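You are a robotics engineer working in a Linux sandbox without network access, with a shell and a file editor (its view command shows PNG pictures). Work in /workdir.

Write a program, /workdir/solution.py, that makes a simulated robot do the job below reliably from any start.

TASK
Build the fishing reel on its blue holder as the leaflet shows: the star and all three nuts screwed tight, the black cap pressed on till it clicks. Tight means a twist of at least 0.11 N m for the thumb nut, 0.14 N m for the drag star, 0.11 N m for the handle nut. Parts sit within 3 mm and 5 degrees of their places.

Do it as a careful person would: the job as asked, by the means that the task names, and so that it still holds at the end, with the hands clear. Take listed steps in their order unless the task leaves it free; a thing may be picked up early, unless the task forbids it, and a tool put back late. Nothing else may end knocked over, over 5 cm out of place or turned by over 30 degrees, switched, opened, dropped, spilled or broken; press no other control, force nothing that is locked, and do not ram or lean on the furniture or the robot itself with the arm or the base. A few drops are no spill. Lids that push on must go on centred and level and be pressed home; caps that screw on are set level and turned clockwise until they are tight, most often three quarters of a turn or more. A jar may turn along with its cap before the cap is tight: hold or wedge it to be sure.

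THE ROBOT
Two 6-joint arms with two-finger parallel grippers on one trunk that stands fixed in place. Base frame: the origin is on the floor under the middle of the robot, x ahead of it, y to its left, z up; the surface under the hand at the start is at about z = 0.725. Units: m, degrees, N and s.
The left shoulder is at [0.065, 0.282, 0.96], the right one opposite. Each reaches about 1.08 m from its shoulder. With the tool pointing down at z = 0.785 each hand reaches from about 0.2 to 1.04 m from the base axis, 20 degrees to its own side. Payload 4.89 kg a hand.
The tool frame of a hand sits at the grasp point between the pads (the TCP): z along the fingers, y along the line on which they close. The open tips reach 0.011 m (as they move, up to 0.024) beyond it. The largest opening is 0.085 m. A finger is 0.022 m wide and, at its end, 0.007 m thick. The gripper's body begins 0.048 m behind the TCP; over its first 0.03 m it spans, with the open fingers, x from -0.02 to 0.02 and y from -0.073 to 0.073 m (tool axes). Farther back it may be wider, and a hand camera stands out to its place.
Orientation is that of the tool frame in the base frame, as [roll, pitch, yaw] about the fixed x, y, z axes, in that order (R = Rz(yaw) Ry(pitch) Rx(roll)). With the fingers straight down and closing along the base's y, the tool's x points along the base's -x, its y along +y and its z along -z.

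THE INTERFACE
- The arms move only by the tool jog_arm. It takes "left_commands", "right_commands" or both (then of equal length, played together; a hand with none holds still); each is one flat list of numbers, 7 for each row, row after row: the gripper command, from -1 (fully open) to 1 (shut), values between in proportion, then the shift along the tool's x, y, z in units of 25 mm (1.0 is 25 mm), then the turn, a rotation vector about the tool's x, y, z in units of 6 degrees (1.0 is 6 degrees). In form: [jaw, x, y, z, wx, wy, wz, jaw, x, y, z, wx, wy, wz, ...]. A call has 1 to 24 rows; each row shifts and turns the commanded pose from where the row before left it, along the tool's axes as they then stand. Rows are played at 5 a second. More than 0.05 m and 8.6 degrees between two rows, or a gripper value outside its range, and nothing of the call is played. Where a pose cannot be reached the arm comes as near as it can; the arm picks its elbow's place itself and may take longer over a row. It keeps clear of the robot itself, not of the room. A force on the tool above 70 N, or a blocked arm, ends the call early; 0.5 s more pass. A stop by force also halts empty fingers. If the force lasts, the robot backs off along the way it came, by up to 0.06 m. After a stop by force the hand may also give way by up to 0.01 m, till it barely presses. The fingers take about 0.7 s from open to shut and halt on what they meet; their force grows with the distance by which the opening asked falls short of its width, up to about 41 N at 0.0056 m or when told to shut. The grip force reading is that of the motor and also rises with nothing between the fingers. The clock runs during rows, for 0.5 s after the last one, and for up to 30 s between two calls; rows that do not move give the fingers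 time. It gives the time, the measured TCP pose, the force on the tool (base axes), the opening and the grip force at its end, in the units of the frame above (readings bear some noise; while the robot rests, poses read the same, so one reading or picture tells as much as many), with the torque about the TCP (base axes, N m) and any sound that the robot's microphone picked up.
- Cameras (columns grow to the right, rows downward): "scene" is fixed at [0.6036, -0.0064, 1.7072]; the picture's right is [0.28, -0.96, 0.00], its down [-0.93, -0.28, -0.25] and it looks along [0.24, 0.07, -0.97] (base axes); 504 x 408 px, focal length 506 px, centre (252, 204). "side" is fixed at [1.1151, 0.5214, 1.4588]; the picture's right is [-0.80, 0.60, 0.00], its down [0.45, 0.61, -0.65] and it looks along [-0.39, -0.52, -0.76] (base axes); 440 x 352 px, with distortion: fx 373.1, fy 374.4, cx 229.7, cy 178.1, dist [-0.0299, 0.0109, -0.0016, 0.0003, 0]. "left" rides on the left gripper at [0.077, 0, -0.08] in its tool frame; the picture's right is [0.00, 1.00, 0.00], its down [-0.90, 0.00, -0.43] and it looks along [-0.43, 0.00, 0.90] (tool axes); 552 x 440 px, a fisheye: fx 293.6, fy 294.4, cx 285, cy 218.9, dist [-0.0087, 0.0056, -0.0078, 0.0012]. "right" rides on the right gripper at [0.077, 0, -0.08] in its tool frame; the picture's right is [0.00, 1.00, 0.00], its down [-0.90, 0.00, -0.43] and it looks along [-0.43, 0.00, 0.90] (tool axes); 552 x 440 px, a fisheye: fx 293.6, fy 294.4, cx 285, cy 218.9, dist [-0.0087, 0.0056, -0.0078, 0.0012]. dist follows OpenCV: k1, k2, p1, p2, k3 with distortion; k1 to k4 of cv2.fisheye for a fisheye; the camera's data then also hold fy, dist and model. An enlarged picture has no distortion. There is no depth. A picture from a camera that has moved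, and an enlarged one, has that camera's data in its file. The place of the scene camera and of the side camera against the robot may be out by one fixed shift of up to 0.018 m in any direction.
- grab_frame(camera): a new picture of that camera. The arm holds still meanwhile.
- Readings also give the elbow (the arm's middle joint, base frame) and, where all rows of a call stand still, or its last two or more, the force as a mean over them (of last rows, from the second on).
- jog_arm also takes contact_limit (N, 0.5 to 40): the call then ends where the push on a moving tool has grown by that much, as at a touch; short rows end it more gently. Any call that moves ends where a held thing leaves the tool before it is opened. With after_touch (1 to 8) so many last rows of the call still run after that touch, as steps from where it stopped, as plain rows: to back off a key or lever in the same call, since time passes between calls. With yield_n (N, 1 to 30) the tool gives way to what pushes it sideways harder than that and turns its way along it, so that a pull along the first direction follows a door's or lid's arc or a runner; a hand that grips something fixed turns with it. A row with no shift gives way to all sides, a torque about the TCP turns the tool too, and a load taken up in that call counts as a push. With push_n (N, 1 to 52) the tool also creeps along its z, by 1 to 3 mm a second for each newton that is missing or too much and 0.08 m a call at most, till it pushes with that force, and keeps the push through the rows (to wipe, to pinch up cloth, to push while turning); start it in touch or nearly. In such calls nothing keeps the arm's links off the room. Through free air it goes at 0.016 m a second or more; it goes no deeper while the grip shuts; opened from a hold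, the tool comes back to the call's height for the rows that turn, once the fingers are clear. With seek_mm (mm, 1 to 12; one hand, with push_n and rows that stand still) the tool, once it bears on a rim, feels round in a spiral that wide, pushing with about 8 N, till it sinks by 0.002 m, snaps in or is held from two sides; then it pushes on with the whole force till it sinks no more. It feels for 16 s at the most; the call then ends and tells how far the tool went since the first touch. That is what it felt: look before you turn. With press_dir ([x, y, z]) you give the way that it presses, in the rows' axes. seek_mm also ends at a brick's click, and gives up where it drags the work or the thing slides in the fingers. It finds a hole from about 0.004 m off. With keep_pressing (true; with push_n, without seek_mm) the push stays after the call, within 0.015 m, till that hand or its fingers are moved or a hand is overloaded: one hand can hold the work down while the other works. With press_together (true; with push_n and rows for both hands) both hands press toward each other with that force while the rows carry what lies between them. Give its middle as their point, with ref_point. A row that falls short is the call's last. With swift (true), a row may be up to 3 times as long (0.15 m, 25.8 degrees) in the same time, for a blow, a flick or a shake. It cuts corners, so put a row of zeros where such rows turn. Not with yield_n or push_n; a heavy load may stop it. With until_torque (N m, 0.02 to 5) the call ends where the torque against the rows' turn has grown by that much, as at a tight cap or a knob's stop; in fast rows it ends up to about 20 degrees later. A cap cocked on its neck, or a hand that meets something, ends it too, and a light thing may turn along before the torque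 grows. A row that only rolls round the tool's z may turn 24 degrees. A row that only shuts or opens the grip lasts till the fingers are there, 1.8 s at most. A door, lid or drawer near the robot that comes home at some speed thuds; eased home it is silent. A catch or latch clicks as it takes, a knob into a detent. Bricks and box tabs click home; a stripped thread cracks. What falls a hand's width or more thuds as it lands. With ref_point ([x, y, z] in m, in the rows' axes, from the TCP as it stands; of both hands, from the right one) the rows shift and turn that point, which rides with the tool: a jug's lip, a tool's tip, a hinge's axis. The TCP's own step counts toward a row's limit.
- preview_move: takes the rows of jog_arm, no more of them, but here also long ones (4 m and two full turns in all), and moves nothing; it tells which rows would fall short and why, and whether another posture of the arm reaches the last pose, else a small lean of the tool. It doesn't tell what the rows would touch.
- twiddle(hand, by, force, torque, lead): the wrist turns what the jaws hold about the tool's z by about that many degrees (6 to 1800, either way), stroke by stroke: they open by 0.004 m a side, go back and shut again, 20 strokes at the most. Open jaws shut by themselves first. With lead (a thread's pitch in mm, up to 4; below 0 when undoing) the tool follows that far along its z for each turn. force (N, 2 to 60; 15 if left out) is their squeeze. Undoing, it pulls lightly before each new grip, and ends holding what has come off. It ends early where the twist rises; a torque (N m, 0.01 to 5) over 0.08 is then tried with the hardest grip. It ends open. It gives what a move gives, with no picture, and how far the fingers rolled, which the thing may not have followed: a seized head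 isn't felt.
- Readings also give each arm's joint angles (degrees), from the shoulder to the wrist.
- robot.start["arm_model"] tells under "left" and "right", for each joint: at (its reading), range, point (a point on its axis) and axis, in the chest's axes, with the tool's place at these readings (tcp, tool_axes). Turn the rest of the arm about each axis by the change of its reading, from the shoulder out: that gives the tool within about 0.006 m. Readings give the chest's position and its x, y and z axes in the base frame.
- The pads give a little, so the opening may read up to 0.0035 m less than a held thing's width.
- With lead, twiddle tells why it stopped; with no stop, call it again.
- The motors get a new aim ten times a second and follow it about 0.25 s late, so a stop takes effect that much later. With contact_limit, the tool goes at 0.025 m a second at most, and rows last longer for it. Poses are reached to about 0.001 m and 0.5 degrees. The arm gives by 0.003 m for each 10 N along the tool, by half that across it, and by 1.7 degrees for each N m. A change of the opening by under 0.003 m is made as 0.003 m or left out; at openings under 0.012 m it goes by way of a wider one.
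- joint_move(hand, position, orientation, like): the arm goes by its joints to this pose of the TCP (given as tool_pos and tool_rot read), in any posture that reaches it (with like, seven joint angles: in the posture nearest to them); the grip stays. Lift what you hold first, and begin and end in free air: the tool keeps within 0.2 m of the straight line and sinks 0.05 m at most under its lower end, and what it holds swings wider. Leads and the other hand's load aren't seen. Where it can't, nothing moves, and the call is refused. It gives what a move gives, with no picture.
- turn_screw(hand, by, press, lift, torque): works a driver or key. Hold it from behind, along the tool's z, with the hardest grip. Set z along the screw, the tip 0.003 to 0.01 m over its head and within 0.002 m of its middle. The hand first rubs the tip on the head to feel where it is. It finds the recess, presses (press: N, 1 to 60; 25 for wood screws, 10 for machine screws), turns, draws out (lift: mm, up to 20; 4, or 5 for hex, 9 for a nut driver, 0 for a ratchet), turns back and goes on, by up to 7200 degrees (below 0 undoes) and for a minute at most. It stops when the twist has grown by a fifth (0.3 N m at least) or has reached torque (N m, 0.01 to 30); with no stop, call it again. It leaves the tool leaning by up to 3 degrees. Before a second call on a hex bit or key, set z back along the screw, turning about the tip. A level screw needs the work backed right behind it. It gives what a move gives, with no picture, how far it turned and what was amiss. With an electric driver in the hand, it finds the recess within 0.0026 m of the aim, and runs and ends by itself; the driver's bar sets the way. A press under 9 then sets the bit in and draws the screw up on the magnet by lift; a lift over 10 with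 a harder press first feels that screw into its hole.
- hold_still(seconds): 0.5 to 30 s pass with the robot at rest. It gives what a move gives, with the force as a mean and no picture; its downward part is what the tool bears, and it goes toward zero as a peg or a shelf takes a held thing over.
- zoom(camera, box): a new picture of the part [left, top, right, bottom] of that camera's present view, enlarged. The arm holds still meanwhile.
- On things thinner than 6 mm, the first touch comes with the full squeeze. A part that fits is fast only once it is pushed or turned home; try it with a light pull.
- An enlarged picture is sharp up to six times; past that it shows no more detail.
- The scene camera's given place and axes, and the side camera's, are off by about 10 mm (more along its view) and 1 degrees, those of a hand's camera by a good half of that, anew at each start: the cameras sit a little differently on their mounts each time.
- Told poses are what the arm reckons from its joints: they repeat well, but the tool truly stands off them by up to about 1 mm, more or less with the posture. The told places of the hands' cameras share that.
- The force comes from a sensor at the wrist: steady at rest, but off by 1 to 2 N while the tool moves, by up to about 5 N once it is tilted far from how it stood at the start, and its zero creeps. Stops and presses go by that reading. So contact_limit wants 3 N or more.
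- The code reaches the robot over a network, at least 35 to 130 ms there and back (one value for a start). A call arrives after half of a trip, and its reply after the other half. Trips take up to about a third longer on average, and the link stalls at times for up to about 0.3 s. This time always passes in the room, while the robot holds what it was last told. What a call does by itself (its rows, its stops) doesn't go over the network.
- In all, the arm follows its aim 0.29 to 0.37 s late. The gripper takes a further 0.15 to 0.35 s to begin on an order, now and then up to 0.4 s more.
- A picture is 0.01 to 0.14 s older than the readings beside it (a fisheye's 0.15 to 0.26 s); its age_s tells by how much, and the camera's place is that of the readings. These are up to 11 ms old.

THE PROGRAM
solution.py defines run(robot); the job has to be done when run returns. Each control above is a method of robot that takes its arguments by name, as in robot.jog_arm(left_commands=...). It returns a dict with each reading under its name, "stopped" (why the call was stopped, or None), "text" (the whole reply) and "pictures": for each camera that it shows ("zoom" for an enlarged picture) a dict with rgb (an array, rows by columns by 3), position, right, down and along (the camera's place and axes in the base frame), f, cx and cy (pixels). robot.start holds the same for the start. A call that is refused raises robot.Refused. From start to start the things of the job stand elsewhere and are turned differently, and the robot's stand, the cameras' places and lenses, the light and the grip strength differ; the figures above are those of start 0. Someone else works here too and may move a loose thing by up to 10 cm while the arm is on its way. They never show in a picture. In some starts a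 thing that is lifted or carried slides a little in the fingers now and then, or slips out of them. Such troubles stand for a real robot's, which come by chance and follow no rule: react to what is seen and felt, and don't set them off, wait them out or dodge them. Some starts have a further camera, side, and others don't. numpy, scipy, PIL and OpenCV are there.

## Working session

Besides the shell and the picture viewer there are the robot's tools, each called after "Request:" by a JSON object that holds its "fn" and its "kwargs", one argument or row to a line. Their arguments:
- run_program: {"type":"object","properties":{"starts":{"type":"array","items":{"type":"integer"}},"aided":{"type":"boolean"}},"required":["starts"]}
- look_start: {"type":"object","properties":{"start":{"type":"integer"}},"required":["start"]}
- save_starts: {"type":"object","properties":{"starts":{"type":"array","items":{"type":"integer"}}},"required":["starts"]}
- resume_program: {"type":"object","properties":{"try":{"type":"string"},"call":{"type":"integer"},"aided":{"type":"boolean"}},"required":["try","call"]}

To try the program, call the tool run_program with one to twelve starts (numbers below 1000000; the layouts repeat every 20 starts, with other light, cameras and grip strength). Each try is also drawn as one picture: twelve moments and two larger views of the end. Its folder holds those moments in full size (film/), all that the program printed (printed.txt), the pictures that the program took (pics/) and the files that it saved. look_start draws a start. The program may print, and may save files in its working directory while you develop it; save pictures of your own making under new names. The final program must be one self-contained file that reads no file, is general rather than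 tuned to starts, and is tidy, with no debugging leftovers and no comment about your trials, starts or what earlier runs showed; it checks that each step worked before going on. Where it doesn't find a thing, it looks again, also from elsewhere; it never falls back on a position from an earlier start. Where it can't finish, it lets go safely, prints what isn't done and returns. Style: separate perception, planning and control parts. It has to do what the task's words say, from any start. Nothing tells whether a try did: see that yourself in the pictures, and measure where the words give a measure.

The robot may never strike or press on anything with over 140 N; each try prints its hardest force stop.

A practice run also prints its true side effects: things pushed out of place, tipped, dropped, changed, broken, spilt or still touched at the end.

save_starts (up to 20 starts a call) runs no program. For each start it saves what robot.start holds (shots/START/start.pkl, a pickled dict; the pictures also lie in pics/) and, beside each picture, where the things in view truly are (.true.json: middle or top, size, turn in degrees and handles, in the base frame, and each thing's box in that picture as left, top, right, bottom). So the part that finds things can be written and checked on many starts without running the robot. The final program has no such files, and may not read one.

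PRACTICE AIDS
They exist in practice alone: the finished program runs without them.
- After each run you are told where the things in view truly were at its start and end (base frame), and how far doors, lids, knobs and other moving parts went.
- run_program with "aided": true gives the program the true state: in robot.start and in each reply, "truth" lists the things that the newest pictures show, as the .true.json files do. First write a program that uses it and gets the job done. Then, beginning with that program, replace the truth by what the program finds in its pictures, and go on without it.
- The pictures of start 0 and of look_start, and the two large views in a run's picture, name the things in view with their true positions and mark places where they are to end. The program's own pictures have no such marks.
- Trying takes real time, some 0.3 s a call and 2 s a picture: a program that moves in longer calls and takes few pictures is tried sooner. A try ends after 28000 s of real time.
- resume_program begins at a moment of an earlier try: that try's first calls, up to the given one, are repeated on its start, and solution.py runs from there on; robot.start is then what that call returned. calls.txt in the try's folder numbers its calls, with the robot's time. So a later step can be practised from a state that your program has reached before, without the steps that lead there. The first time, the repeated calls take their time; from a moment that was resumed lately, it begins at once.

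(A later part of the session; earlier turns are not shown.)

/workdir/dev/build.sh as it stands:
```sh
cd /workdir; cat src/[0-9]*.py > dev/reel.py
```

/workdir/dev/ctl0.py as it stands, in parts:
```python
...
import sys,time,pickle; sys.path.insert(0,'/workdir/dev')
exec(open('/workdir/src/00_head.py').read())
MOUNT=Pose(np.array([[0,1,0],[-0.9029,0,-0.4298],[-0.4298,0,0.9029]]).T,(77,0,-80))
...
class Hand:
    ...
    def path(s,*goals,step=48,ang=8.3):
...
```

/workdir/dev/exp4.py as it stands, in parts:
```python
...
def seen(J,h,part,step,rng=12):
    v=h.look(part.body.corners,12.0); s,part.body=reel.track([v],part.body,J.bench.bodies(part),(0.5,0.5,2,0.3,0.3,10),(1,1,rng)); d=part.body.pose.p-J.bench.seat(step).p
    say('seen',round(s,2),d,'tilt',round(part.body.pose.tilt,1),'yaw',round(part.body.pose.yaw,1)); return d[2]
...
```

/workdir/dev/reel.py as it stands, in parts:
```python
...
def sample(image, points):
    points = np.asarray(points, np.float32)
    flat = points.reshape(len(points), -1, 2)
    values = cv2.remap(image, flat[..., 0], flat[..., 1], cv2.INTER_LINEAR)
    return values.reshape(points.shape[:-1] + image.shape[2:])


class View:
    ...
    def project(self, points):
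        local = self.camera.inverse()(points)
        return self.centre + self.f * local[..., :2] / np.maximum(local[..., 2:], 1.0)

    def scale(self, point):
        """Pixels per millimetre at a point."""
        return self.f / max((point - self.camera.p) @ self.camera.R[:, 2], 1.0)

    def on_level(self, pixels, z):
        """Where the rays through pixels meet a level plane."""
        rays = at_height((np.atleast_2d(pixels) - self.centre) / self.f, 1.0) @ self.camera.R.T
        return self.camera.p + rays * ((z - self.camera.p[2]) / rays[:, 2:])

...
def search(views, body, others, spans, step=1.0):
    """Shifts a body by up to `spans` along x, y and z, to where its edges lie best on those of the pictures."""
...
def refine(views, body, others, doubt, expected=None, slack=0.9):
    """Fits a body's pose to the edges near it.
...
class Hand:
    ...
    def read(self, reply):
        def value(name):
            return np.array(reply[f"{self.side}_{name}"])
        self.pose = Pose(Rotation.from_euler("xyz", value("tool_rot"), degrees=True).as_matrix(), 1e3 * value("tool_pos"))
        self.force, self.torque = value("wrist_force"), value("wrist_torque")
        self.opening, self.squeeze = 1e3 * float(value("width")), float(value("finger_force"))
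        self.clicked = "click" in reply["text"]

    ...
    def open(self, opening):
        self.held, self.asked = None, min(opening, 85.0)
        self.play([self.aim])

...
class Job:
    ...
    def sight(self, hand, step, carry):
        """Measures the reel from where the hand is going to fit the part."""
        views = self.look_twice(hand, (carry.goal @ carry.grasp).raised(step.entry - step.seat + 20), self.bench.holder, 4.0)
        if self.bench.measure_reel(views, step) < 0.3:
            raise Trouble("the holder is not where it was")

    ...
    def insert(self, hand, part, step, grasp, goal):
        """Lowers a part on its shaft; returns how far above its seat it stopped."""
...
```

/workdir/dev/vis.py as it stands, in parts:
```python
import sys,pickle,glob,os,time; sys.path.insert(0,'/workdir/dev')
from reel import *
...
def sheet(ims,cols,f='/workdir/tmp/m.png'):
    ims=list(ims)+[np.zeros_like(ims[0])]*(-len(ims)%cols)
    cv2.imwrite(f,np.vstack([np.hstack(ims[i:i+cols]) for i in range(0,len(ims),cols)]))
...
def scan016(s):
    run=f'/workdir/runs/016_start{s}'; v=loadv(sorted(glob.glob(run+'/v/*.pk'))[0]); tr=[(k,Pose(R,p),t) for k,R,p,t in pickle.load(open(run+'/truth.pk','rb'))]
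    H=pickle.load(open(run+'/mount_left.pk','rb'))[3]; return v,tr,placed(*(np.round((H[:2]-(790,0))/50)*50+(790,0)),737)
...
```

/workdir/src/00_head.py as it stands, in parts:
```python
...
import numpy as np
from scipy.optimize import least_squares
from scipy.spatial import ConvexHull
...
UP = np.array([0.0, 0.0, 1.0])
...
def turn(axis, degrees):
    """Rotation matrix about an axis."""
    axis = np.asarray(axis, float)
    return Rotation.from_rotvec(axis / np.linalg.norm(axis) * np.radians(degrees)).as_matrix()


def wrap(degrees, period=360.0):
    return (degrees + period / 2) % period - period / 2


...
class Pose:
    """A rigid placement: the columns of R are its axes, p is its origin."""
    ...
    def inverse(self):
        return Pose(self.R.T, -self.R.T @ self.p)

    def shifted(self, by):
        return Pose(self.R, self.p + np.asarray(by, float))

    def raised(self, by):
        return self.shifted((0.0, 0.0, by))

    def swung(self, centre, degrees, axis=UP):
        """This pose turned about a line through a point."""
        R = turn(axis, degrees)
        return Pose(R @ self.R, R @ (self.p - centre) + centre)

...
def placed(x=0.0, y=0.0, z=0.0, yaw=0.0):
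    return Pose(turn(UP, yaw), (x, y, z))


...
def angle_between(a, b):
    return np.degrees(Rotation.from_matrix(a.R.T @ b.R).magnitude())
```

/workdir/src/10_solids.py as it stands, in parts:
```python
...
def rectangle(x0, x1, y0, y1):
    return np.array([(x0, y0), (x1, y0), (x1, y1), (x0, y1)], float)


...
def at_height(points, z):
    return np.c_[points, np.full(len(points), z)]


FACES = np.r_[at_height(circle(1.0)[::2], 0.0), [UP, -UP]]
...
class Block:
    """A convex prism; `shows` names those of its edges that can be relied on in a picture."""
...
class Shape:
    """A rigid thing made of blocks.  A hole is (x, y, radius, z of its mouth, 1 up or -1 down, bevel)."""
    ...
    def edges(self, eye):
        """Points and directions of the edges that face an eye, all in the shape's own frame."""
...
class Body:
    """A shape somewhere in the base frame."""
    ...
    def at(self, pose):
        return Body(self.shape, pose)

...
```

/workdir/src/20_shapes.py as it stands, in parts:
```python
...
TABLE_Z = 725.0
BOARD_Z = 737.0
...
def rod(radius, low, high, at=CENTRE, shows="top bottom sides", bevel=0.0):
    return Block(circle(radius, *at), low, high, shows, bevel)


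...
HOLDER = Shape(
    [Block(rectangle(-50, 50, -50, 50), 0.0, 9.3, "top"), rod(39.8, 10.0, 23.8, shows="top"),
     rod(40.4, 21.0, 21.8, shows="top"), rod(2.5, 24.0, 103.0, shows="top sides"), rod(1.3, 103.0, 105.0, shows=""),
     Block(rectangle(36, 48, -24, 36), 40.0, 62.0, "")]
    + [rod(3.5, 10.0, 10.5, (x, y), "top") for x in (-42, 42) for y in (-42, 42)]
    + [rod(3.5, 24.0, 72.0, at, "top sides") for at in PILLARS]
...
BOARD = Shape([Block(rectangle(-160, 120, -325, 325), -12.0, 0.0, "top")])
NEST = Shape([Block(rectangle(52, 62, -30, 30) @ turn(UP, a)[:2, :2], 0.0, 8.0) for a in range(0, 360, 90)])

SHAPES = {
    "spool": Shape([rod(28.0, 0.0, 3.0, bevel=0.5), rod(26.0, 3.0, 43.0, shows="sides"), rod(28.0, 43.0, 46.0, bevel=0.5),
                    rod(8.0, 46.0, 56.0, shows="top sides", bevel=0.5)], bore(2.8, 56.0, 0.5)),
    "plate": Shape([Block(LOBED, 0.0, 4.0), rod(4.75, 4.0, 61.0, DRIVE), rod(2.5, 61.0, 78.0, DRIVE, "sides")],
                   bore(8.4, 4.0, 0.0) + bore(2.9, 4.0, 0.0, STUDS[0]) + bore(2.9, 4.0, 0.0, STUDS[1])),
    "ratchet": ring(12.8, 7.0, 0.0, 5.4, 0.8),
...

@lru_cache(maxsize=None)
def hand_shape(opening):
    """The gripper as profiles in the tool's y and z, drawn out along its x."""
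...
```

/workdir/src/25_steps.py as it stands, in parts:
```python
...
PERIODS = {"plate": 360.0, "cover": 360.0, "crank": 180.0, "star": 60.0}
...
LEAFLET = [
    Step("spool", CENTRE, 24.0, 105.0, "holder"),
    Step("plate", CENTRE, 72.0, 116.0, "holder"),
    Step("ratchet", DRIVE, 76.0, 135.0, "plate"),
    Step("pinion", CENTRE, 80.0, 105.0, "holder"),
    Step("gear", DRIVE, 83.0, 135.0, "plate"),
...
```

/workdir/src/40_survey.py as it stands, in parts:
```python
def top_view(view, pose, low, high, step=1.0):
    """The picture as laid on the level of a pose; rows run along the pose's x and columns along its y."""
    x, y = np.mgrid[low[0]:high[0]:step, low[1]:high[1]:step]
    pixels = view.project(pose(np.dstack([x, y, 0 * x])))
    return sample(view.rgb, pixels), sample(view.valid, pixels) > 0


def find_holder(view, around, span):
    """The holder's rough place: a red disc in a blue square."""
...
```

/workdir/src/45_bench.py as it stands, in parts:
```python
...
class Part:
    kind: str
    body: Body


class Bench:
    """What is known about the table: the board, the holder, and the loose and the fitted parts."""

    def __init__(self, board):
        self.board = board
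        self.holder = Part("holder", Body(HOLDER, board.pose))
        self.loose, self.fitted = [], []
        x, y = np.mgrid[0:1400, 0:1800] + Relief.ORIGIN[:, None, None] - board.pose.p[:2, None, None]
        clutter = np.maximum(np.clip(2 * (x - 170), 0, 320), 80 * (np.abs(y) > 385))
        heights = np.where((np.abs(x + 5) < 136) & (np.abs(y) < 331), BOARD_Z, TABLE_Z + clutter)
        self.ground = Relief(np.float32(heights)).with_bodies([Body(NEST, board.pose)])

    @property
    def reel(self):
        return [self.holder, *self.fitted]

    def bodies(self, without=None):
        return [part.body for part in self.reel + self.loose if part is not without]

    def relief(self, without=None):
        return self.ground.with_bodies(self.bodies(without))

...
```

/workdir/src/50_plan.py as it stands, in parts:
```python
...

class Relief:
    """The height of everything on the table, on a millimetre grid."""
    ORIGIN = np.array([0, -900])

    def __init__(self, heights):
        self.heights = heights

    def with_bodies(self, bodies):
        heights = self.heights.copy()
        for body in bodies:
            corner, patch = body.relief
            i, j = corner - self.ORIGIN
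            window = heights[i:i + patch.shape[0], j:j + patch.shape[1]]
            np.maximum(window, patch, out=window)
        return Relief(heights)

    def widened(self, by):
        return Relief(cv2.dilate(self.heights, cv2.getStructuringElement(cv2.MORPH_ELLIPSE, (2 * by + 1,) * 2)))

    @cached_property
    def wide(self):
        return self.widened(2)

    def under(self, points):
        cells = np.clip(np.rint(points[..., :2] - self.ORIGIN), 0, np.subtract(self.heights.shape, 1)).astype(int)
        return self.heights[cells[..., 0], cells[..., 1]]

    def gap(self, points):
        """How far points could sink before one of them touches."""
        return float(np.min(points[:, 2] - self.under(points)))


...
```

View /workdir/tmp/m.png

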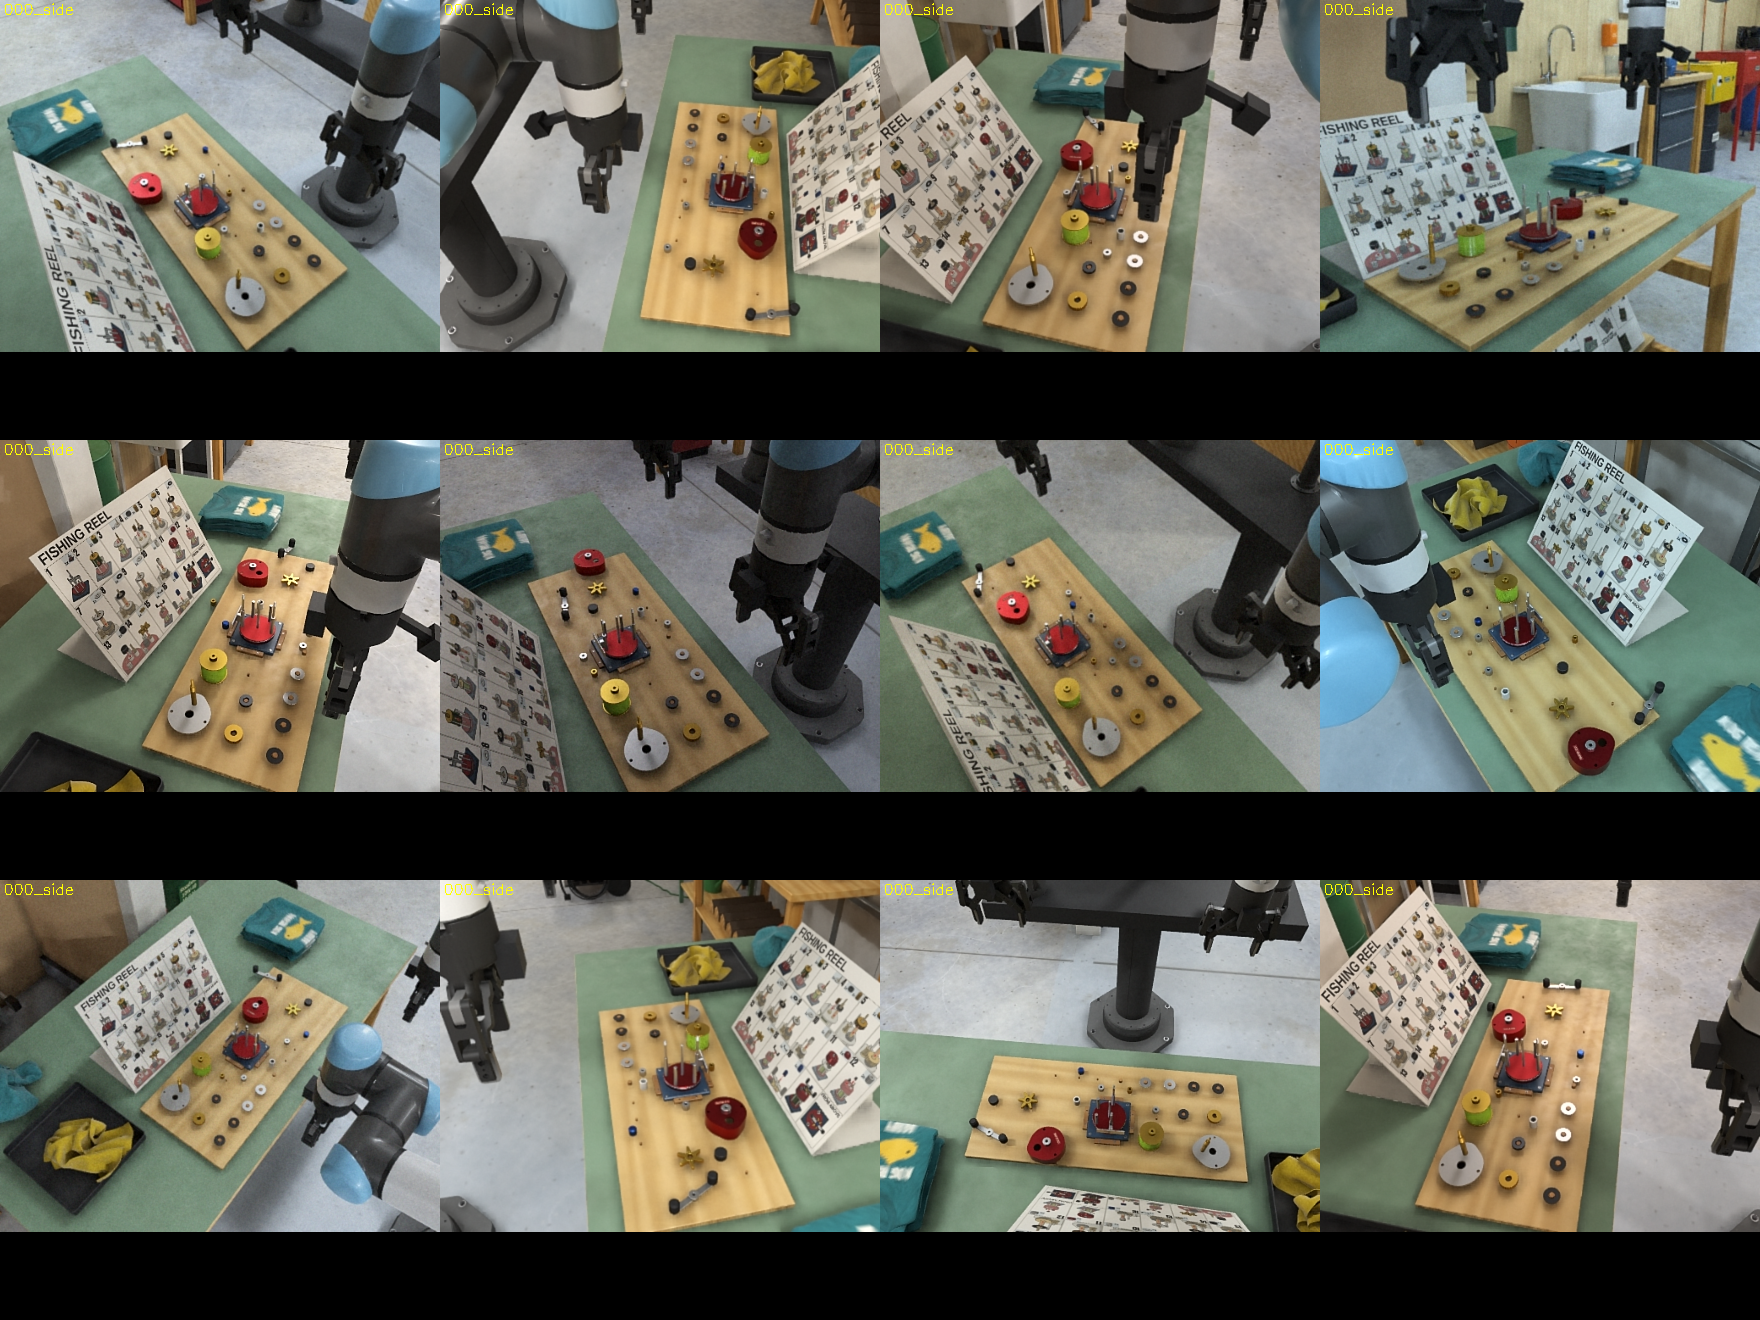

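```bash
cd /workdir; python3 - <<'E'
import re
def sub(f,a,b):
    s=open(f).read(); assert s.count(a)==1,(f,a,s.count(a)); open(f,'w').write(s.replace(a,b))
sub('src/00_head.py','from scipy.optimize import least_squares','from scipy.optimize import least_squares, linprog')
sub('src/10_solids.py','''    @cached_property
    def skin(self):''','''    @cached_property
    def centre(self):
        """The centre of mass."""
        volumes = [ConvexHull(b.outline).volume * (b.high - b.low) for b in self.blocks]
        return np.average([(*b.outline.mean(0), (b.low + b.high) / 2) for b in self.blocks], 0, volumes)

    @cached_property
    def skin(self):''')
# move Relief into geometry
s=open('src/50_plan.py').read(); i=s.index('class Relief:'); j=s.index('@lru_cache(maxsize=None)\ndef hand_skin'); rel=s[i:j]; open('src/50_plan.py','w').write(s[:i]+s[j:])
open('src/10_solids.py','a').write('\n\n'+rel+'''def dropped(body, ground, bias=(0.0, 0.0, 0.0)):
    """A body let down on a relief and tipped until it rests; `bias` shifts its centre of mass."""
    for _ in range(12):
        centre, points = body.pose(body.shape.centre) + bias, body.pose(body.shape.skin)
        x, y, _ = (points - centre).T
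        rise, *tip = linprog([1, 0, 0], np.c_[-np.ones_like(x), -y, x], points[:, 2] - ground.under(points),
                             bounds=[(None, None), (-0.1, 0.1), (-0.1, 0.1)]).x
        if np.hypot(*tip) < 0.004:
            break
        body = body.at(body.pose.swung(centre, np.degrees(np.hypot(*tip)), (*tip, 0.0)).raised(rise))
    return body.at(body.pose.raised(-ground.gap(body.pose(body.shape.skin))))
''')
sub('src/20_shapes.py','''NEST = Shape([Block(rectangle(52, 62, -30, 30) @ turn(UP, a)[:2, :2], 0.0, 8.0) for a in range(0, 360, 90)])
''','''NEST = Shape([Block(rectangle(52, 62, -30, 30) @ turn(UP, a)[:2, :2], 0.0, 8.0, "top") for a in range(0, 360, 90)])
PEG = Shape([rod(3.5, 0.0, 9.0)])
''')
open('src/25_steps.py','a').write('''
# How high the board's pegs hold some of the parts.
PERCHES = {"plate": 10.0, "ratchet": 5.0, "gear": 5.0, "carbon washer": 8.0, "steel washer": 8.0, "star": 4.0}

# Logarithms of red over green, of blue over green and of green, each against the board's wood.
PAINTS = {"wood": (0.0, 0.0, 0.0), "table": (-0.35, 0.21, 0.0), "grey": (-0.15, 0.35, -0.1), "black": (-0.15, 0.35, -1.0),
          "brass": (0.05, -0.45, -0.3), "braid": (-0.35, -0.9, 0.0), "red": (0.8, 0.35, -1.3), "blue": (-0.7, 1.0, -0.9)}
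STEEL, DARK, BRASS = {"grey": 1.0, "black": 0.6}, {"black": 1.0, "grey": 0.6}, {"brass": 1.0, "braid": 0.6}
COLOURS = {
    "spool": {"brass": 1.0, "braid": 1.0}, "plate": {**STEEL, "brass": 0.6}, "ratchet": DARK, "pinion": BRASS, "gear": BRASS,
    "carbon washer": DARK, "steel washer": STEEL, "sleeve": STEEL, "cover": {"red": 1.0}, "thumb nut": STEEL, "cap": DARK,
    "star": BRASS, "crank": {"grey": 1.0, "black": 1.0}, "handle nut": {"blue": 1.0, "black": 0.3},
}
''')
open('src/40_survey.py','a').write('''

def fit_camera(view, board):
    """The true pose of a camera that looks down on the whole board."""
    rough = Body(Shape(BOARD.blocks + NEST.blocks + HOLDER.blocks[:3]), find_holder(view, board.pose.p, 120.0))
    fits = [search([view], rough.at(rough.pose @ placed(yaw=yaw)), [], (15, 15, 42), 3.0) for yaw in np.arange(-2, 2.1, 0.5)]
    body = max(fits, key=lambda fit: fit[0])[1]
    for slack in (4.0, 2.0, 0.9):
        support, body = refine([view], body, [], (20, 20, 20, 1.0, 1.0, 2.0), slack=slack)
    return support, board.pose @ body.pose.inverse() @ view.camera


def silhouette(view, bodies, margin=0.0):
    """The pixels that some bodies cover."""
    mask = np.zeros(view.valid.shape, np.uint8)
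    for body in bodies:
        for b in body.shape.blocks:
            corners = body.pose(np.r_[at_height(b.outline, b.low), at_height(b.outline, b.high)])
            outline = cv2.convexHull(np.int32(np.clip(view.project(corners), -9999, 9999)))
            cv2.fillConvexPoly(mask, outline, 1)
            if margin:
                cv2.polylines(mask, [outline], True, 1, min(200, 1 + int(2 * margin * view.scale(body.middle))))
    return mask > 0


def resting_poses(kind, fallen):
    """The ways in which a part can lie on a level top, at all headings."""
    shape, period = SHAPES[kind], PERIODS.get(kind)
    level, poses = Relief(np.zeros((1, 1))), [Pose()]
    sideways = [turn((1, 0, 0), 88.0) @ turn(UP, a) for a in np.arange(0, period or 1, 45.0)]
    for R in [turn((1, 0, 0), 178.0), *sideways] if fallen else []:
        pose = dropped(Body(shape, Pose(R)), level).pose
        if all(np.linalg.norm(pose.R[2] - other.R[2]) > 0.3 for other in poses):
            poses.append(pose)
    step = np.clip(220 / shape.radius, 5.0, 15.0)
    return [placed(yaw=yaw) @ pose for pose in poses
            for yaw in np.arange(0, (period or 1) if pose.tilt < 3 or pose.tilt > 177 else 360, step)]


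class Survey:
    """Searches one view of the table, by colour first and then by edges."""

    def __init__(self, view, board):
        self.view, self.board = view, board
        self.scale = view.f / np.linalg.norm(view.camera.p - view.on_level(view.centre, BOARD_Z))
        self.tones = np.log(cv2.GaussianBlur(np.float32(view.rgb), (0, 0), 1.0) + 6)
        wood = silhouette(view, [board]) & ~silhouette(view, view.hand) & (view.valid > 0)
        r, g, b = np.moveaxis(self.tones - np.median(self.tones[wood], 0), -1, 0)
        misses = [(r - g - u) ** 2 + (b - g - v) ** 2 + 0.09 * (g - w) ** 2 for u, v, w in PAINTS.values()]
        self.paint, self.plain = np.argmin(misses, 0), np.minimum(*misses[:2]) < 0.05

    def tint(self, shares):
        return np.float32([shares.get(name, 0.0) for name in PAINTS])[self.paint] * self.view.valid

    def on_grid(self, image, z):
        """An image as laid on a level, on the grid of a relief."""
        x, y = np.indices(Relief.SIZE) + Relief.ORIGIN[:, None, None]
        return sample(np.uint8(image), self.view.project(np.dstack([x, y, np.full_like(x, z)]))) > 0

    def clutter(self):
        """The cells of a relief that are taken by other things around the board, or that are out of sight."""
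        free = self.tint({"wood": 1, "table": 1}) * self.plain + self.tint({"red": 1})
        taken = ~self.on_grid((free > 0) | silhouette(self.view, [self.board]), TABLE_Z)
        taken = cv2.morphologyEx(np.uint8(taken), cv2.MORPH_OPEN, np.ones((5, 5)))
        taken = cv2.morphologyEx(cv2.morphologyEx(taken, cv2.MORPH_CLOSE, np.ones((7, 7))), cv2.MORPH_OPEN, np.ones((31, 31)))
        return taken > 0

    def pegs(self, bodies):
        """Small things that stand on the board."""
        fine, coarse = (cv2.GaussianBlur(self.tones, (0, 0), mm * self.scale) for mm in (1.0, 3.5))
        r, g, b = np.moveaxis(fine - coarse, -1, 0)
        contrast = 2 * r - g - b + np.maximum(0, r - g)
        free = silhouette(self.view, [self.board]) & ~silhouette(self.view, bodies, 1.5)
        contrast *= cv2.erode(np.uint8(free) * self.view.valid, np.ones((5, 5)))
        peaks = (contrast == cv2.dilate(contrast, np.ones((int(9 * self.scale),) * 2))) & (contrast > 0.1)
        return [Body(PEG, placed(*p[:2], BOARD_Z)) for p in self.view.on_level(np.argwhere(peaks)[:, ::-1], BOARD_Z + 6)]

    def spots(self, tint, radius, count):
        """The pixels at which patches of a colour and of about a radius stand out most."""
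        shrink = min(1.0, 6 / (radius * self.scale))
        small = cv2.resize(tint, None, fx=shrink, fy=shrink, interpolation=cv2.INTER_AREA)
        score = cv2.GaussianBlur(small, (0, 0), 3.5) - cv2.GaussianBlur(small, (0, 0), 7.0)
        peaks = np.argwhere((score == cv2.dilate(score, np.ones((7, 7)))) & (score > 0.03))
        return (peaks[np.argsort(-score[tuple(peaks.T)])[:count], ::-1] + 0.5) / shrink - 0.5

    def likeness(self, body, tint, covered):
        """How well a body's outline holds a patch of its colour."""
        inside, around = (silhouette(self.view, [body], margin) & ~covered & (self.view.valid > 0) for margin in (0.0, 3.0))
        around &= ~inside
        return (tint[inside].sum() - 0.6 * tint[around].sum()) / (inside.sum() + 60)

    def fit_at(self, kind, pixel, poses, ground, others):
        """The fits of a part around a pixel."""
        shape, view, fits = SHAPES[kind], self.view, []
        perch = PERCHES.get(kind, 0.0)
        level = ground.under(view.on_level(pixel, BOARD_Z + shape.centre[2]))[0]
        span, step = 2 + 0.3 * shape.radius, max(0.8, shape.radius / 18)
        for pose in poses:
            centre = pose(shape.centre)
            body = Body(shape, pose.shifted(view.on_level(pixel, level + centre[2])[0] - centre * (1, 1, 0) - UP * centre[2]))
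            fits.append(search([view], body, others, (span, span, 0), step))
        for _, body in sorted(fits, key=lambda fit: -fit[0])[:3]:
            lying = [dropped(body, ground, bias) for bias in 4 * FACES[:36:9]]
            for i, body in enumerate(lying):
                if all(angle_between(body.pose, other.pose) > 2 for other in lying[:i]):
                    if body.pose.tilt < 1 and body.pose.p[2] > BOARD_Z - 1:
                        body = body.at(body.pose.raised(perch))
                    body = search([view], body, others, (7, 7, 0), 0.8)[1]
                    yield refine([view], body, others, (3, 3, 0.2, 0.3, 0.3, 5), slack=1.5)

    def find(self, kinds, ground, others, fallen):
        """Parts of the given kinds, one for each entry where it is seen."""
        missing, found = list(kinds), []
        poses = {kind: resting_poses(kind, fallen) for kind in set(kinds)}
        off_table = (self.view.on_level(np.argwhere(self.view.valid)[:, ::-1], TABLE_Z))
        aside = np.zeros(self.view.valid.shape, bool)
        aside[self.view.valid > 0] = ground.under(off_table) > BOARD_Z + 12
        for least in (0.45, 0.36, 0.28):
            known = others + [part.body for part in found]
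            covered, fits = aside | silhouette(self.view, known + self.view.hand, 0.8), []
            for kind in set(missing):
                tint, shape = self.tint(COLOURS[kind]) * ~covered, SHAPES[kind]
                radius = np.sqrt(max(ConvexHull(b.outline).volume for b in shape.blocks) / np.pi)
                for pixel in self.spots(tint, max(radius, 0.6 * np.ptp(shape.corners[:, 1]) / 2), 2 + missing.count(kind)):
                    near = [b for b in known if np.linalg.norm(self.view.project(b.middle) - pixel) < 140 * self.scale]
                    for support, body in self.fit_at(kind, pixel, poses[kind], ground, near):
                        fits.append((support * self.likeness(body, tint, covered) - 0.04 * (body.pose.tilt > 30), kind, body))
            for score, kind, body in sorted(fits, key=lambda fit: -fit[0]):
                if score > least and kind in missing and covered[silhouette(self.view, [body])].mean() < 0.6:
                    missing.remove(kind)
                    found.append(Part(kind, body, score))
                    covered |= silhouette(self.view, [body])
        return found
''')
sub('src/10_solids.py','''    ORIGIN = np.array([0, -900])
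''','''    ORIGIN, SIZE = np.array([200, -750]), (1100, 1500)
''')
sub('src/45_bench.py','''    body: Body
''','''    body: Body
    score: float = 0.0
''')
sub('src/45_bench.py','''    def __init__(self, board):
        self.board = board
        self.holder = Part("holder", Body(HOLDER, board.pose))
        self.loose, self.fitted = [], []
        x, y = np.mgrid[0:1400, 0:1800] + Relief.ORIGIN[:, None, None] - board.pose.p[:2, None, None]
        clutter = np.maximum(np.clip(2 * (x - 170), 0, 320), 80 * (np.abs(y) > 385))
        heights = np.where((np.abs(x + 5) < 136) & (np.abs(y) < 331), BOARD_Z, TABLE_Z + clutter)
        self.ground = Relief(np.float32(heights)).with_bodies([Body(NEST, board.pose)])
''','''    def __init__(self, pose, clutter):
        self.board, self.nest = Body(BOARD, pose), Body(NEST, pose)
        self.holder = Part("holder", Body(HOLDER, pose))
        self.loose, self.fitted, self.pegs = [], [], []
        x, y = np.indices(Relief.SIZE) + (Relief.ORIGIN - pose.p[:2])[:, None, None]
        (near, right, _), (far, left, _) = BOARD.corners.min(0), BOARD.corners.max(0)
        beside = (y < right) | (y > left)
        leaflet = cv2.dilate(np.uint8(clutter & (x > far) & (np.abs(y) < left + 30)), np.ones((1, 41))).cumsum(0)
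        heights = TABLE_Z + np.maximum(np.where(leaflet, np.minimum(14 + 1.5 * leaflet, 260), 0), 60 * (clutter & beside))
        heights[(x > near) & (x < far) & ~beside] = BOARD_Z
        self.ground = Relief(np.float32(heights)).with_bodies([self.nest])
''')
sub('src/45_bench.py','''self.ground.with_bodies(self.bodies(without))''','''self.ground.with_bodies(self.bodies(without) + self.pegs)''')
E
sh dev/build.sh; cat > dev/t_survey.py <<'E'
import sys; sys.path.insert(0,'/workdir/dev')
from vis import *
ims=[]
for s in map(int,sys.argv[1:]):
    v,tr,H=scan016(s); t=time.process_time(); board=Body(BOARD,H); sc,v.camera=fit_camera(v,board); t1=time.process_time()
    S=Survey(v,board); B=Bench(H,S.clutter()); t2=time.process_time()
    B.loose=S.find([st.kind for st in LEAFLET],B.ground,[B.holder.body,B.nest],False); t3=time.process_time(); B.pegs=S.pegs(B.bodies()+[B.nest])
    print(s,'cam',round(sc,2),'found',len(B.loose),'pegs',len(B.pegs),'cpu',np.round([t1-t,t2-t1,t3-t2,time.process_time()-t3],1))
    o=[]
    for p in B.loose:
        T=[T for k,T,_ in tr if k==p.kind]
        T=min(T,key=lambda T:np.linalg.norm(T.p-p.body.pose.p)) if T else p.body.pose; e=np.linalg.norm((T.p-p.body.pose.p)[:2]); dy=wrap(T.yaw-p.body.pose.yaw,PERIODS.get(p.kind,1e-3))
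        o.append(f'{p.kind[:6]} {p.score:.2f}'+(f' !e{e:.1f} y{dy:.0f}' if e>1.8 or abs(dy)>2 else '')+(f' tilt{p.body.pose.tilt:.0f}' if p.body.pose.tilt>1.5 else ''))
    print('   ',' | '.join(o))
    im=top_view(v,H,(-220,-420),(200,420),1.0)[0][...,::-1].copy(); i,j=np.int32(H.p[:2]-(220,420)-Relief.ORIGIN); h=B.relief().heights[i:i+420,j:j+840]
    e=cv2.Canny(np.uint8(h>738)*255,50,100)>0; im[e]=(0,0,255); ims.append(im[::-1,::-1])
sheet(ims,2)
E
python3 dev/t_survey.py 23 36 28 31 126 25
```

```text
23 cam 0.72 found 16 pegs 248 cpu [0.7 0.5 4.5 0.2]
    cover 0.63 | sleeve 0.58 | spool 0.58 | steel  0.56 | steel  0.55 | star 0.54 | cap 0.53 | plate 0.52 | gear 0.50 | handle 0.50 | thumb  0.49 | pinion 0.45 | carbon 0.56 | thumb  0.52 | ratche 0.45 | carbon 0.57
36 cam 0.82 found 16 pegs 215 cpu [0.6 0.5 4.  0.2]
    plate 0.73 | spool 0.72 | cover 0.70 | gear 0.66 | steel  0.65 | steel  0.64 | pinion 0.64 | star 0.60 | sleeve 0.59 | cap 0.59 | thumb  0.46 | carbon 0.58 | ratche 0.54 | handle 0.43 | thumb  0.41 | carbon 0.59
28 cam 0.78 found 15 pegs 230 cpu [0.6 0.5 5.2 0.2]
    plate 0.69 | steel  0.66 | spool 0.65 | carbon 0.63 | steel  0.62 | star 0.60 | cap 0.56 | gear 0.51 | cover 0.50 !e3.6 y1 tilt13 | pinion 0.47 | thumb  0.46 !e63.7 y-0 | carbon 0.63 | ratche 0.57 | thumb  0.49 | sleeve 0.34 !e94.7 y0
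31 cam 0.77 found 16 pegs 219 cpu [0.5 0.4 5.4 0.2]
    cover 0.69 | plate 0.68 | spool 0.65 | gear 0.65 | steel  0.63 | sleeve 0.63 | steel  0.62 | cap 0.55 | star 0.54 | pinion 0.54 | thumb  0.47 | thumb  0.47 | carbon 0.58 | ratche 0.53 | handle 0.41 | carbon 0.58
126 cam 0.78 found 15 pegs 244 cpu [0.6 0.4 6.8 0.2]
    steel  0.67 | cover 0.65 | plate 0.62 | steel  0.60 | star 0.58 | spool 0.58 | cap 0.55 | pinion 0.49 | gear 0.48 | thumb  0.48 !e97.7 y0 | thumb  0.46 | carbon 0.60 | ratche 0.50 | handle 0.37 | carbon 0.59
25 cam 0.78 found 15 pegs 248 cpu [0.6 0.4 5.4 0.2]
    plate 0.77 | cover 0.69 | spool 0.68 | steel  0.65 | steel  0.65 | carbon 0.65 | cap 0.62 | gear 0.60 | star 0.59 | sleeve 0.57 | thumb  0.56 | pinion 0.47 | carbon 0.63 | ratche 0.61 | handle 0.43
```

View /workdir/tmp/m.png

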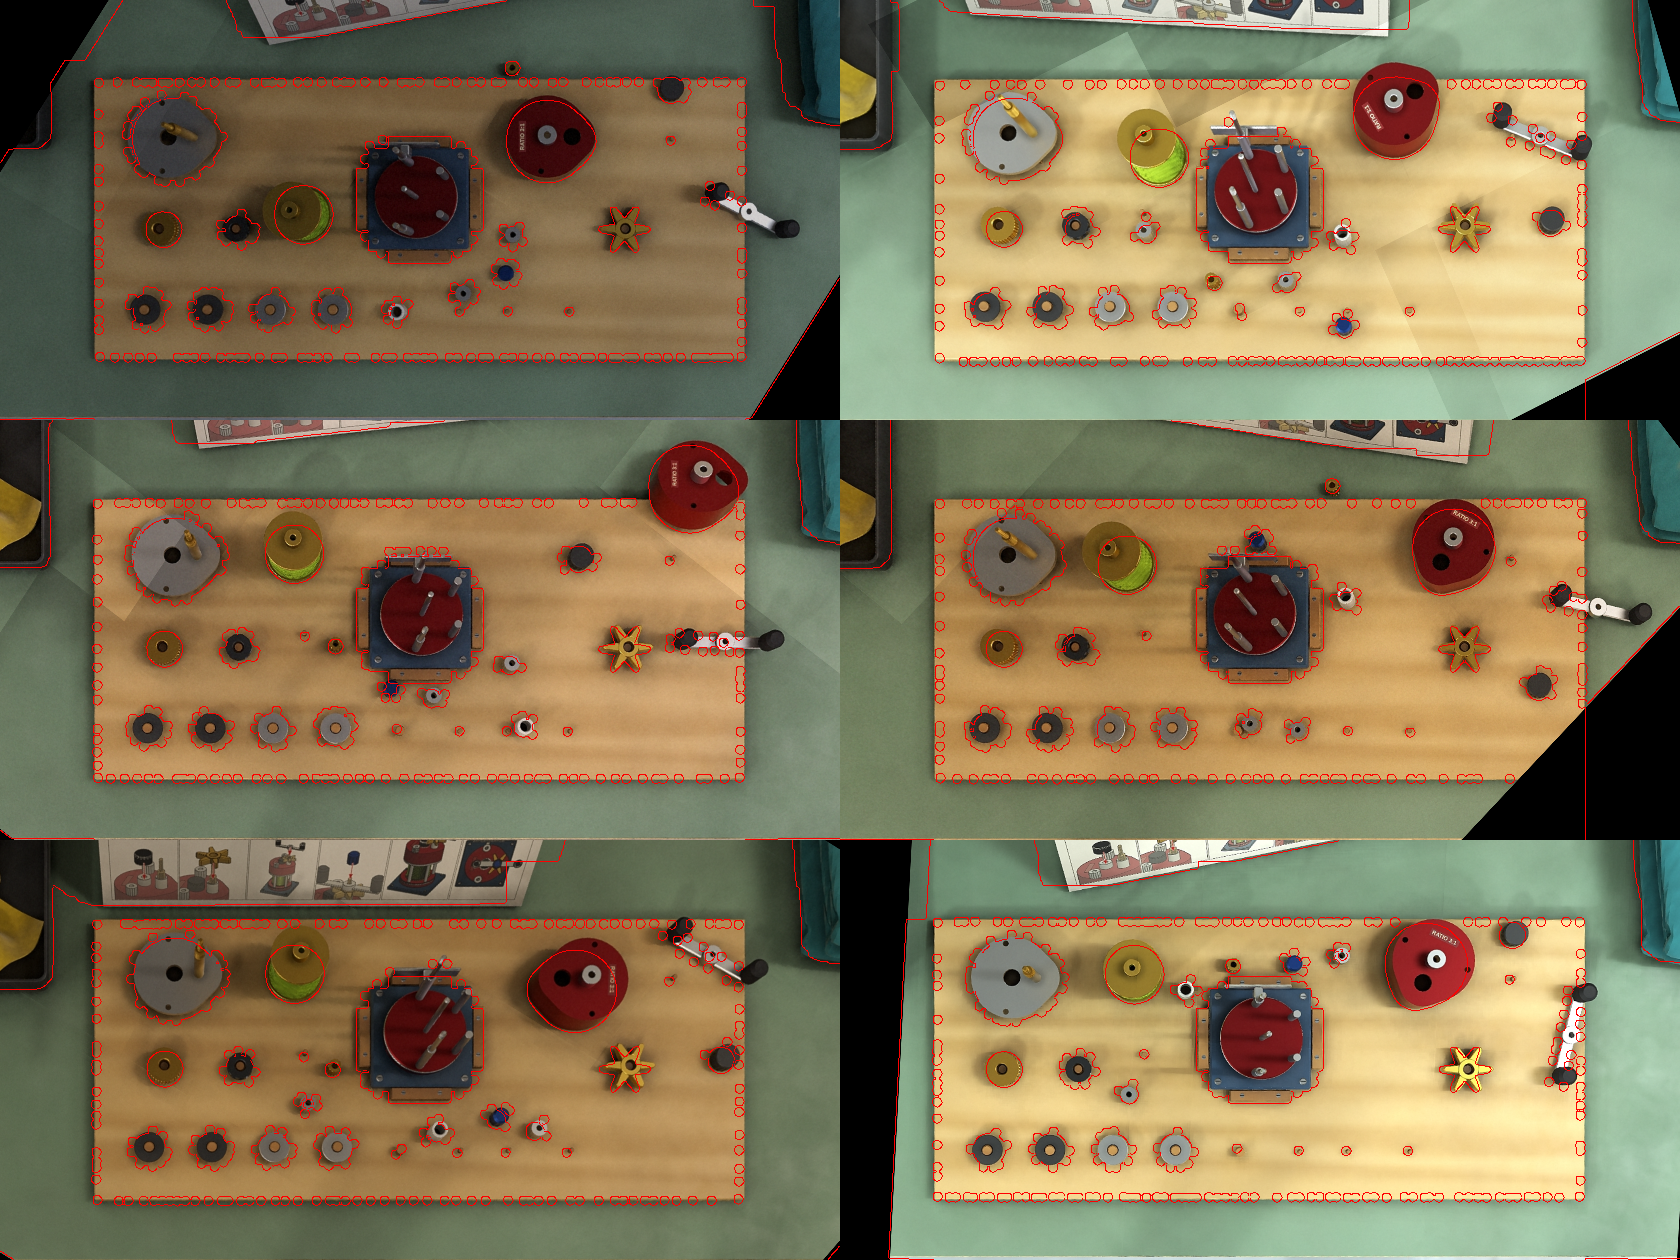

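```bash
cd /workdir; cat > dev/ed.py <<'E'
def sub(f,a,b):
    f='/workdir/src/'+f; s=open(f).read(); assert s.count(a)==1,(f,a[:60],s.count(a)); open(f,'w').write(s.replace(a,b))
def between(f,a,z,b):
    f='/workdir/src/'+f; s=open(f).read(); assert s.count(a)==1,(f,a[:60],s.count(a)); i=s.index(a); j=s.index(z,i+1) if z else len(s); open(f,'w').write(s[:i]+b+s[j:])
E
cd dev; python3 - <<'E'
from ed import *
between('40_survey.py','    def on_grid(self','    def spots(','''    def clutter(self, bodies):
        """The cells of a relief that other things take up around the board, or that are out of sight."""
        free = (self.plain & (self.view.valid > 0)) | silhouette(self.view, [self.board, *bodies], 2.0)
        x, y = np.indices(Relief.SIZE) + Relief.ORIGIN[:, None, None]
        taken = 1 - sample(np.uint8(free), self.view.project(np.dstack([x, y, np.full_like(x, TABLE_Z)])))
        for operation, size in ((cv2.MORPH_OPEN, 5), (cv2.MORPH_CLOSE, 9), (cv2.MORPH_OPEN, 17)):
            taken = cv2.morphologyEx(taken, operation, np.ones((size, size)))
        return taken > 0

    def pegs(self, bodies):
        """Small things that stand on the board."""
        free = silhouette(self.view, [self.board]) & ~silhouette(self.view, bodies, 1.0) & (self.view.valid > 0)
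        free = cv2.erode(np.float32(free), np.ones((5, 5)))
        warmth = free * (self.tones @ np.float32([2, -1, -1]))
        fine, coarse = (cv2.GaussianBlur(warmth, (0, 0), mm * self.scale) / (cv2.GaussianBlur(free, (0, 0), mm * self.scale) + 1e-3)
                        for mm in (1.1, 5.0))
        contrast = (fine - coarse) * cv2.erode(free, np.ones((3, 3)))
        peaks = (contrast == cv2.dilate(contrast, np.ones((int(9 * self.scale),) * 2))) & (contrast > 0.15)
        return [Body(PEG, placed(*p[:2], BOARD_Z)) for p in self.view.on_level(np.argwhere(peaks)[:, ::-1], BOARD_Z + 6)]

''')
sub('40_survey.py','(score > 0.03)','(score > 0.015)')
sub('40_survey.py','''                tint, shape = self.tint(COLOURS[kind]) * ~covered, SHAPES[kind]
                radius = np.sqrt(max(ConvexHull(b.outline).volume for b in shape.blocks) / np.pi)
                for pixel in self.spots(tint, max(radius, 0.6 * np.ptp(shape.corners[:, 1]) / 2), 2 + missing.count(kind)):
''','''                tint, radius = self.tint(COLOURS[kind]) * ~covered, np.ptp(SHAPES[kind].corners[:, 1]) / 2
                for pixel in self.spots(tint, radius, 8 if radius < 20 else 3):
''')
between('45_bench.py','    def __init__(self, pose, clutter)','    @property','''    def __init__(self, pose):
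        self.board, self.nest = Body(BOARD, pose), Body(NEST, pose)
        self.holder = Part("holder", Body(HOLDER, pose))
        self.loose, self.fitted, self.pegs = [], [], []
        self.lay_ground(np.zeros(Relief.SIZE, bool))

    def lay_ground(self, clutter):
        """The table with the board, low clutter beside that, and the leaflet leaning back behind it."""
        x, y = np.indices(Relief.SIZE) + (Relief.ORIGIN - self.board.pose.p[:2])[:, None, None]
        (near, right, _), (far, left, _) = BOARD.corners.min(0), BOARD.corners.max(0)
        beside = (y < right) | (y > left)
        behind = cv2.dilate(np.uint8(clutter & (x > far) & (np.abs(y) < left + 30)), np.ones((1, 41))).cumsum(0)
        heights = TABLE_Z + np.maximum(np.where(behind, np.minimum(14 + 1.5 * behind, 260), 0), 60 * (clutter & beside))
        heights[(x > near) & (x < far) & ~beside] = BOARD_Z
        self.ground = Relief(np.float32(heights)).with_bodies([self.nest])

''')
E
cd ..; sh dev/build.sh; sed -i 's/B=Bench(H,S.clutter())/B=Bench(H)/; s/B.pegs=S.pegs/B.lay_ground(S.clutter(B.bodies())); B.pegs=S.pegs/' dev/t_survey.py; python3 dev/t_survey.py 20 21 27 34 23 36 28 31 126 25; python3 -c "
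import cv2; im=cv2.imread('tmp/m.png'); cv2.imwrite('tmp/m.png',im[840:])"
```

```text
20 cam 0.81 found 16 pegs 18 cpu [0.7 0.4 4.8 0.3]
    plate 0.72 | spool 0.71 | cover 0.71 | gear 0.66 | star 0.65 | steel  0.64 | steel  0.64 | sleeve 0.61 | pinion 0.60 | carbon 0.58 | carbon 0.58 | cap 0.57 | ratche 0.55 | thumb  0.46 | handle 0.44 | thumb  0.42
21 cam 0.82 found 17 pegs 17 cpu [0.6 0.4 4.8 0.2]
    plate 0.72 | cover 0.71 | spool 0.67 | gear 0.67 | steel  0.65 | star 0.64 | steel  0.64 | carbon 0.62 | ratche 0.62 | pinion 0.62 | carbon 0.60 | cap 0.59 | thumb  0.54 | thumb  0.52 | sleeve 0.59 | handle 0.42 | crank 0.28 !e459.6 y-77
27 cam 0.78 found 16 pegs 16 cpu [0.6 0.4 5.2 0.3]
    cover 0.72 | steel  0.71 | steel  0.69 | plate 0.68 | sleeve 0.66 | spool 0.66 | carbon 0.64 | carbon 0.62 | pinion 0.61 | cap 0.60 | ratche 0.56 | gear 0.50 | thumb  0.49 | thumb  0.48 | star 0.62 | handle 0.45
34 cam 0.84 found 16 pegs 16 cpu [0.5 0.4 5.1 0.3]
    spool 0.71 | plate 0.70 | cover 0.66 | steel  0.63 | steel  0.61 | star 0.61 | gear 0.60 | sleeve 0.60 | carbon 0.57 | carbon 0.57 | pinion 0.57 | cap 0.54 | ratche 0.53 | thumb  0.43 | thumb  0.39 | handle 0.36
23 cam 0.72 found 16 pegs 9 cpu [0.6 0.4 4.9 0.3]
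    cover 0.63 | sleeve 0.58 | spool 0.58 | carbon 0.57 | steel  0.56 | carbon 0.56 | steel  0.55 | cap 0.53 | thumb  0.52 | plate 0.52 | gear 0.50 | handle 0.50 | thumb  0.49 | pinion 0.45 | star 0.54 | ratche 0.45
36 cam 0.82 found 16 pegs 17 cpu [0.6 0.4 4.9 0.3]
    plate 0.73 | spool 0.72 | cover 0.70 | gear 0.66 | steel  0.65 | steel  0.64 | pinion 0.64 | star 0.60 | sleeve 0.59 | carbon 0.59 | cap 0.59 | carbon 0.58 | ratche 0.54 | thumb  0.46 | handle 0.43 | thumb  0.41
28 cam 0.78 found 15 pegs 19 cpu [0.5 0.4 5.6 0.2]
    plate 0.69 | steel  0.66 | spool 0.65 | carbon 0.63 | carbon 0.63 | sleeve 0.63 | steel  0.62 | cover 0.59 !e3.8 y-1 tilt14 | ratche 0.57 | cap 0.56 | thumb  0.56 | gear 0.51 | thumb  0.49 | pinion 0.47 | star 0.60
31 cam 0.77 found 16 pegs 9 cpu [0.5 0.3 4.8 0.3]
    cover 0.69 | plate 0.68 | spool 0.65 | gear 0.65 | steel  0.63 | sleeve 0.63 | steel  0.62 | carbon 0.58 | carbon 0.58 | cap 0.55 | star 0.54 | pinion 0.54 | ratche 0.53 | thumb  0.47 | thumb  0.47 | handle 0.41
126 cam 0.78 found 16 pegs 19 cpu [0.6 0.4 5.3 0.2]
    steel  0.67 | cover 0.65 | sleeve 0.62 | plate 0.62 | carbon 0.60 | steel  0.60 | carbon 0.59 | star 0.58 | spool 0.58 | cap 0.55 | ratche 0.50 | pinion 0.49 | gear 0.48 | thumb  0.46 | thumb  0.41 | handle 0.37
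25 cam 0.78 found 16 pegs 16 cpu [0.5 0.3 4.7 0.2]
    plate 0.77 | cover 0.69 | spool 0.68 | steel  0.65 | steel  0.65 | carbon 0.65 | carbon 0.63 | cap 0.62 | ratche 0.61 | gear 0.60 | star 0.59 | sleeve 0.57 | thumb  0.56 | thumb  0.56 | pinion 0.47 | handle 0.43
```

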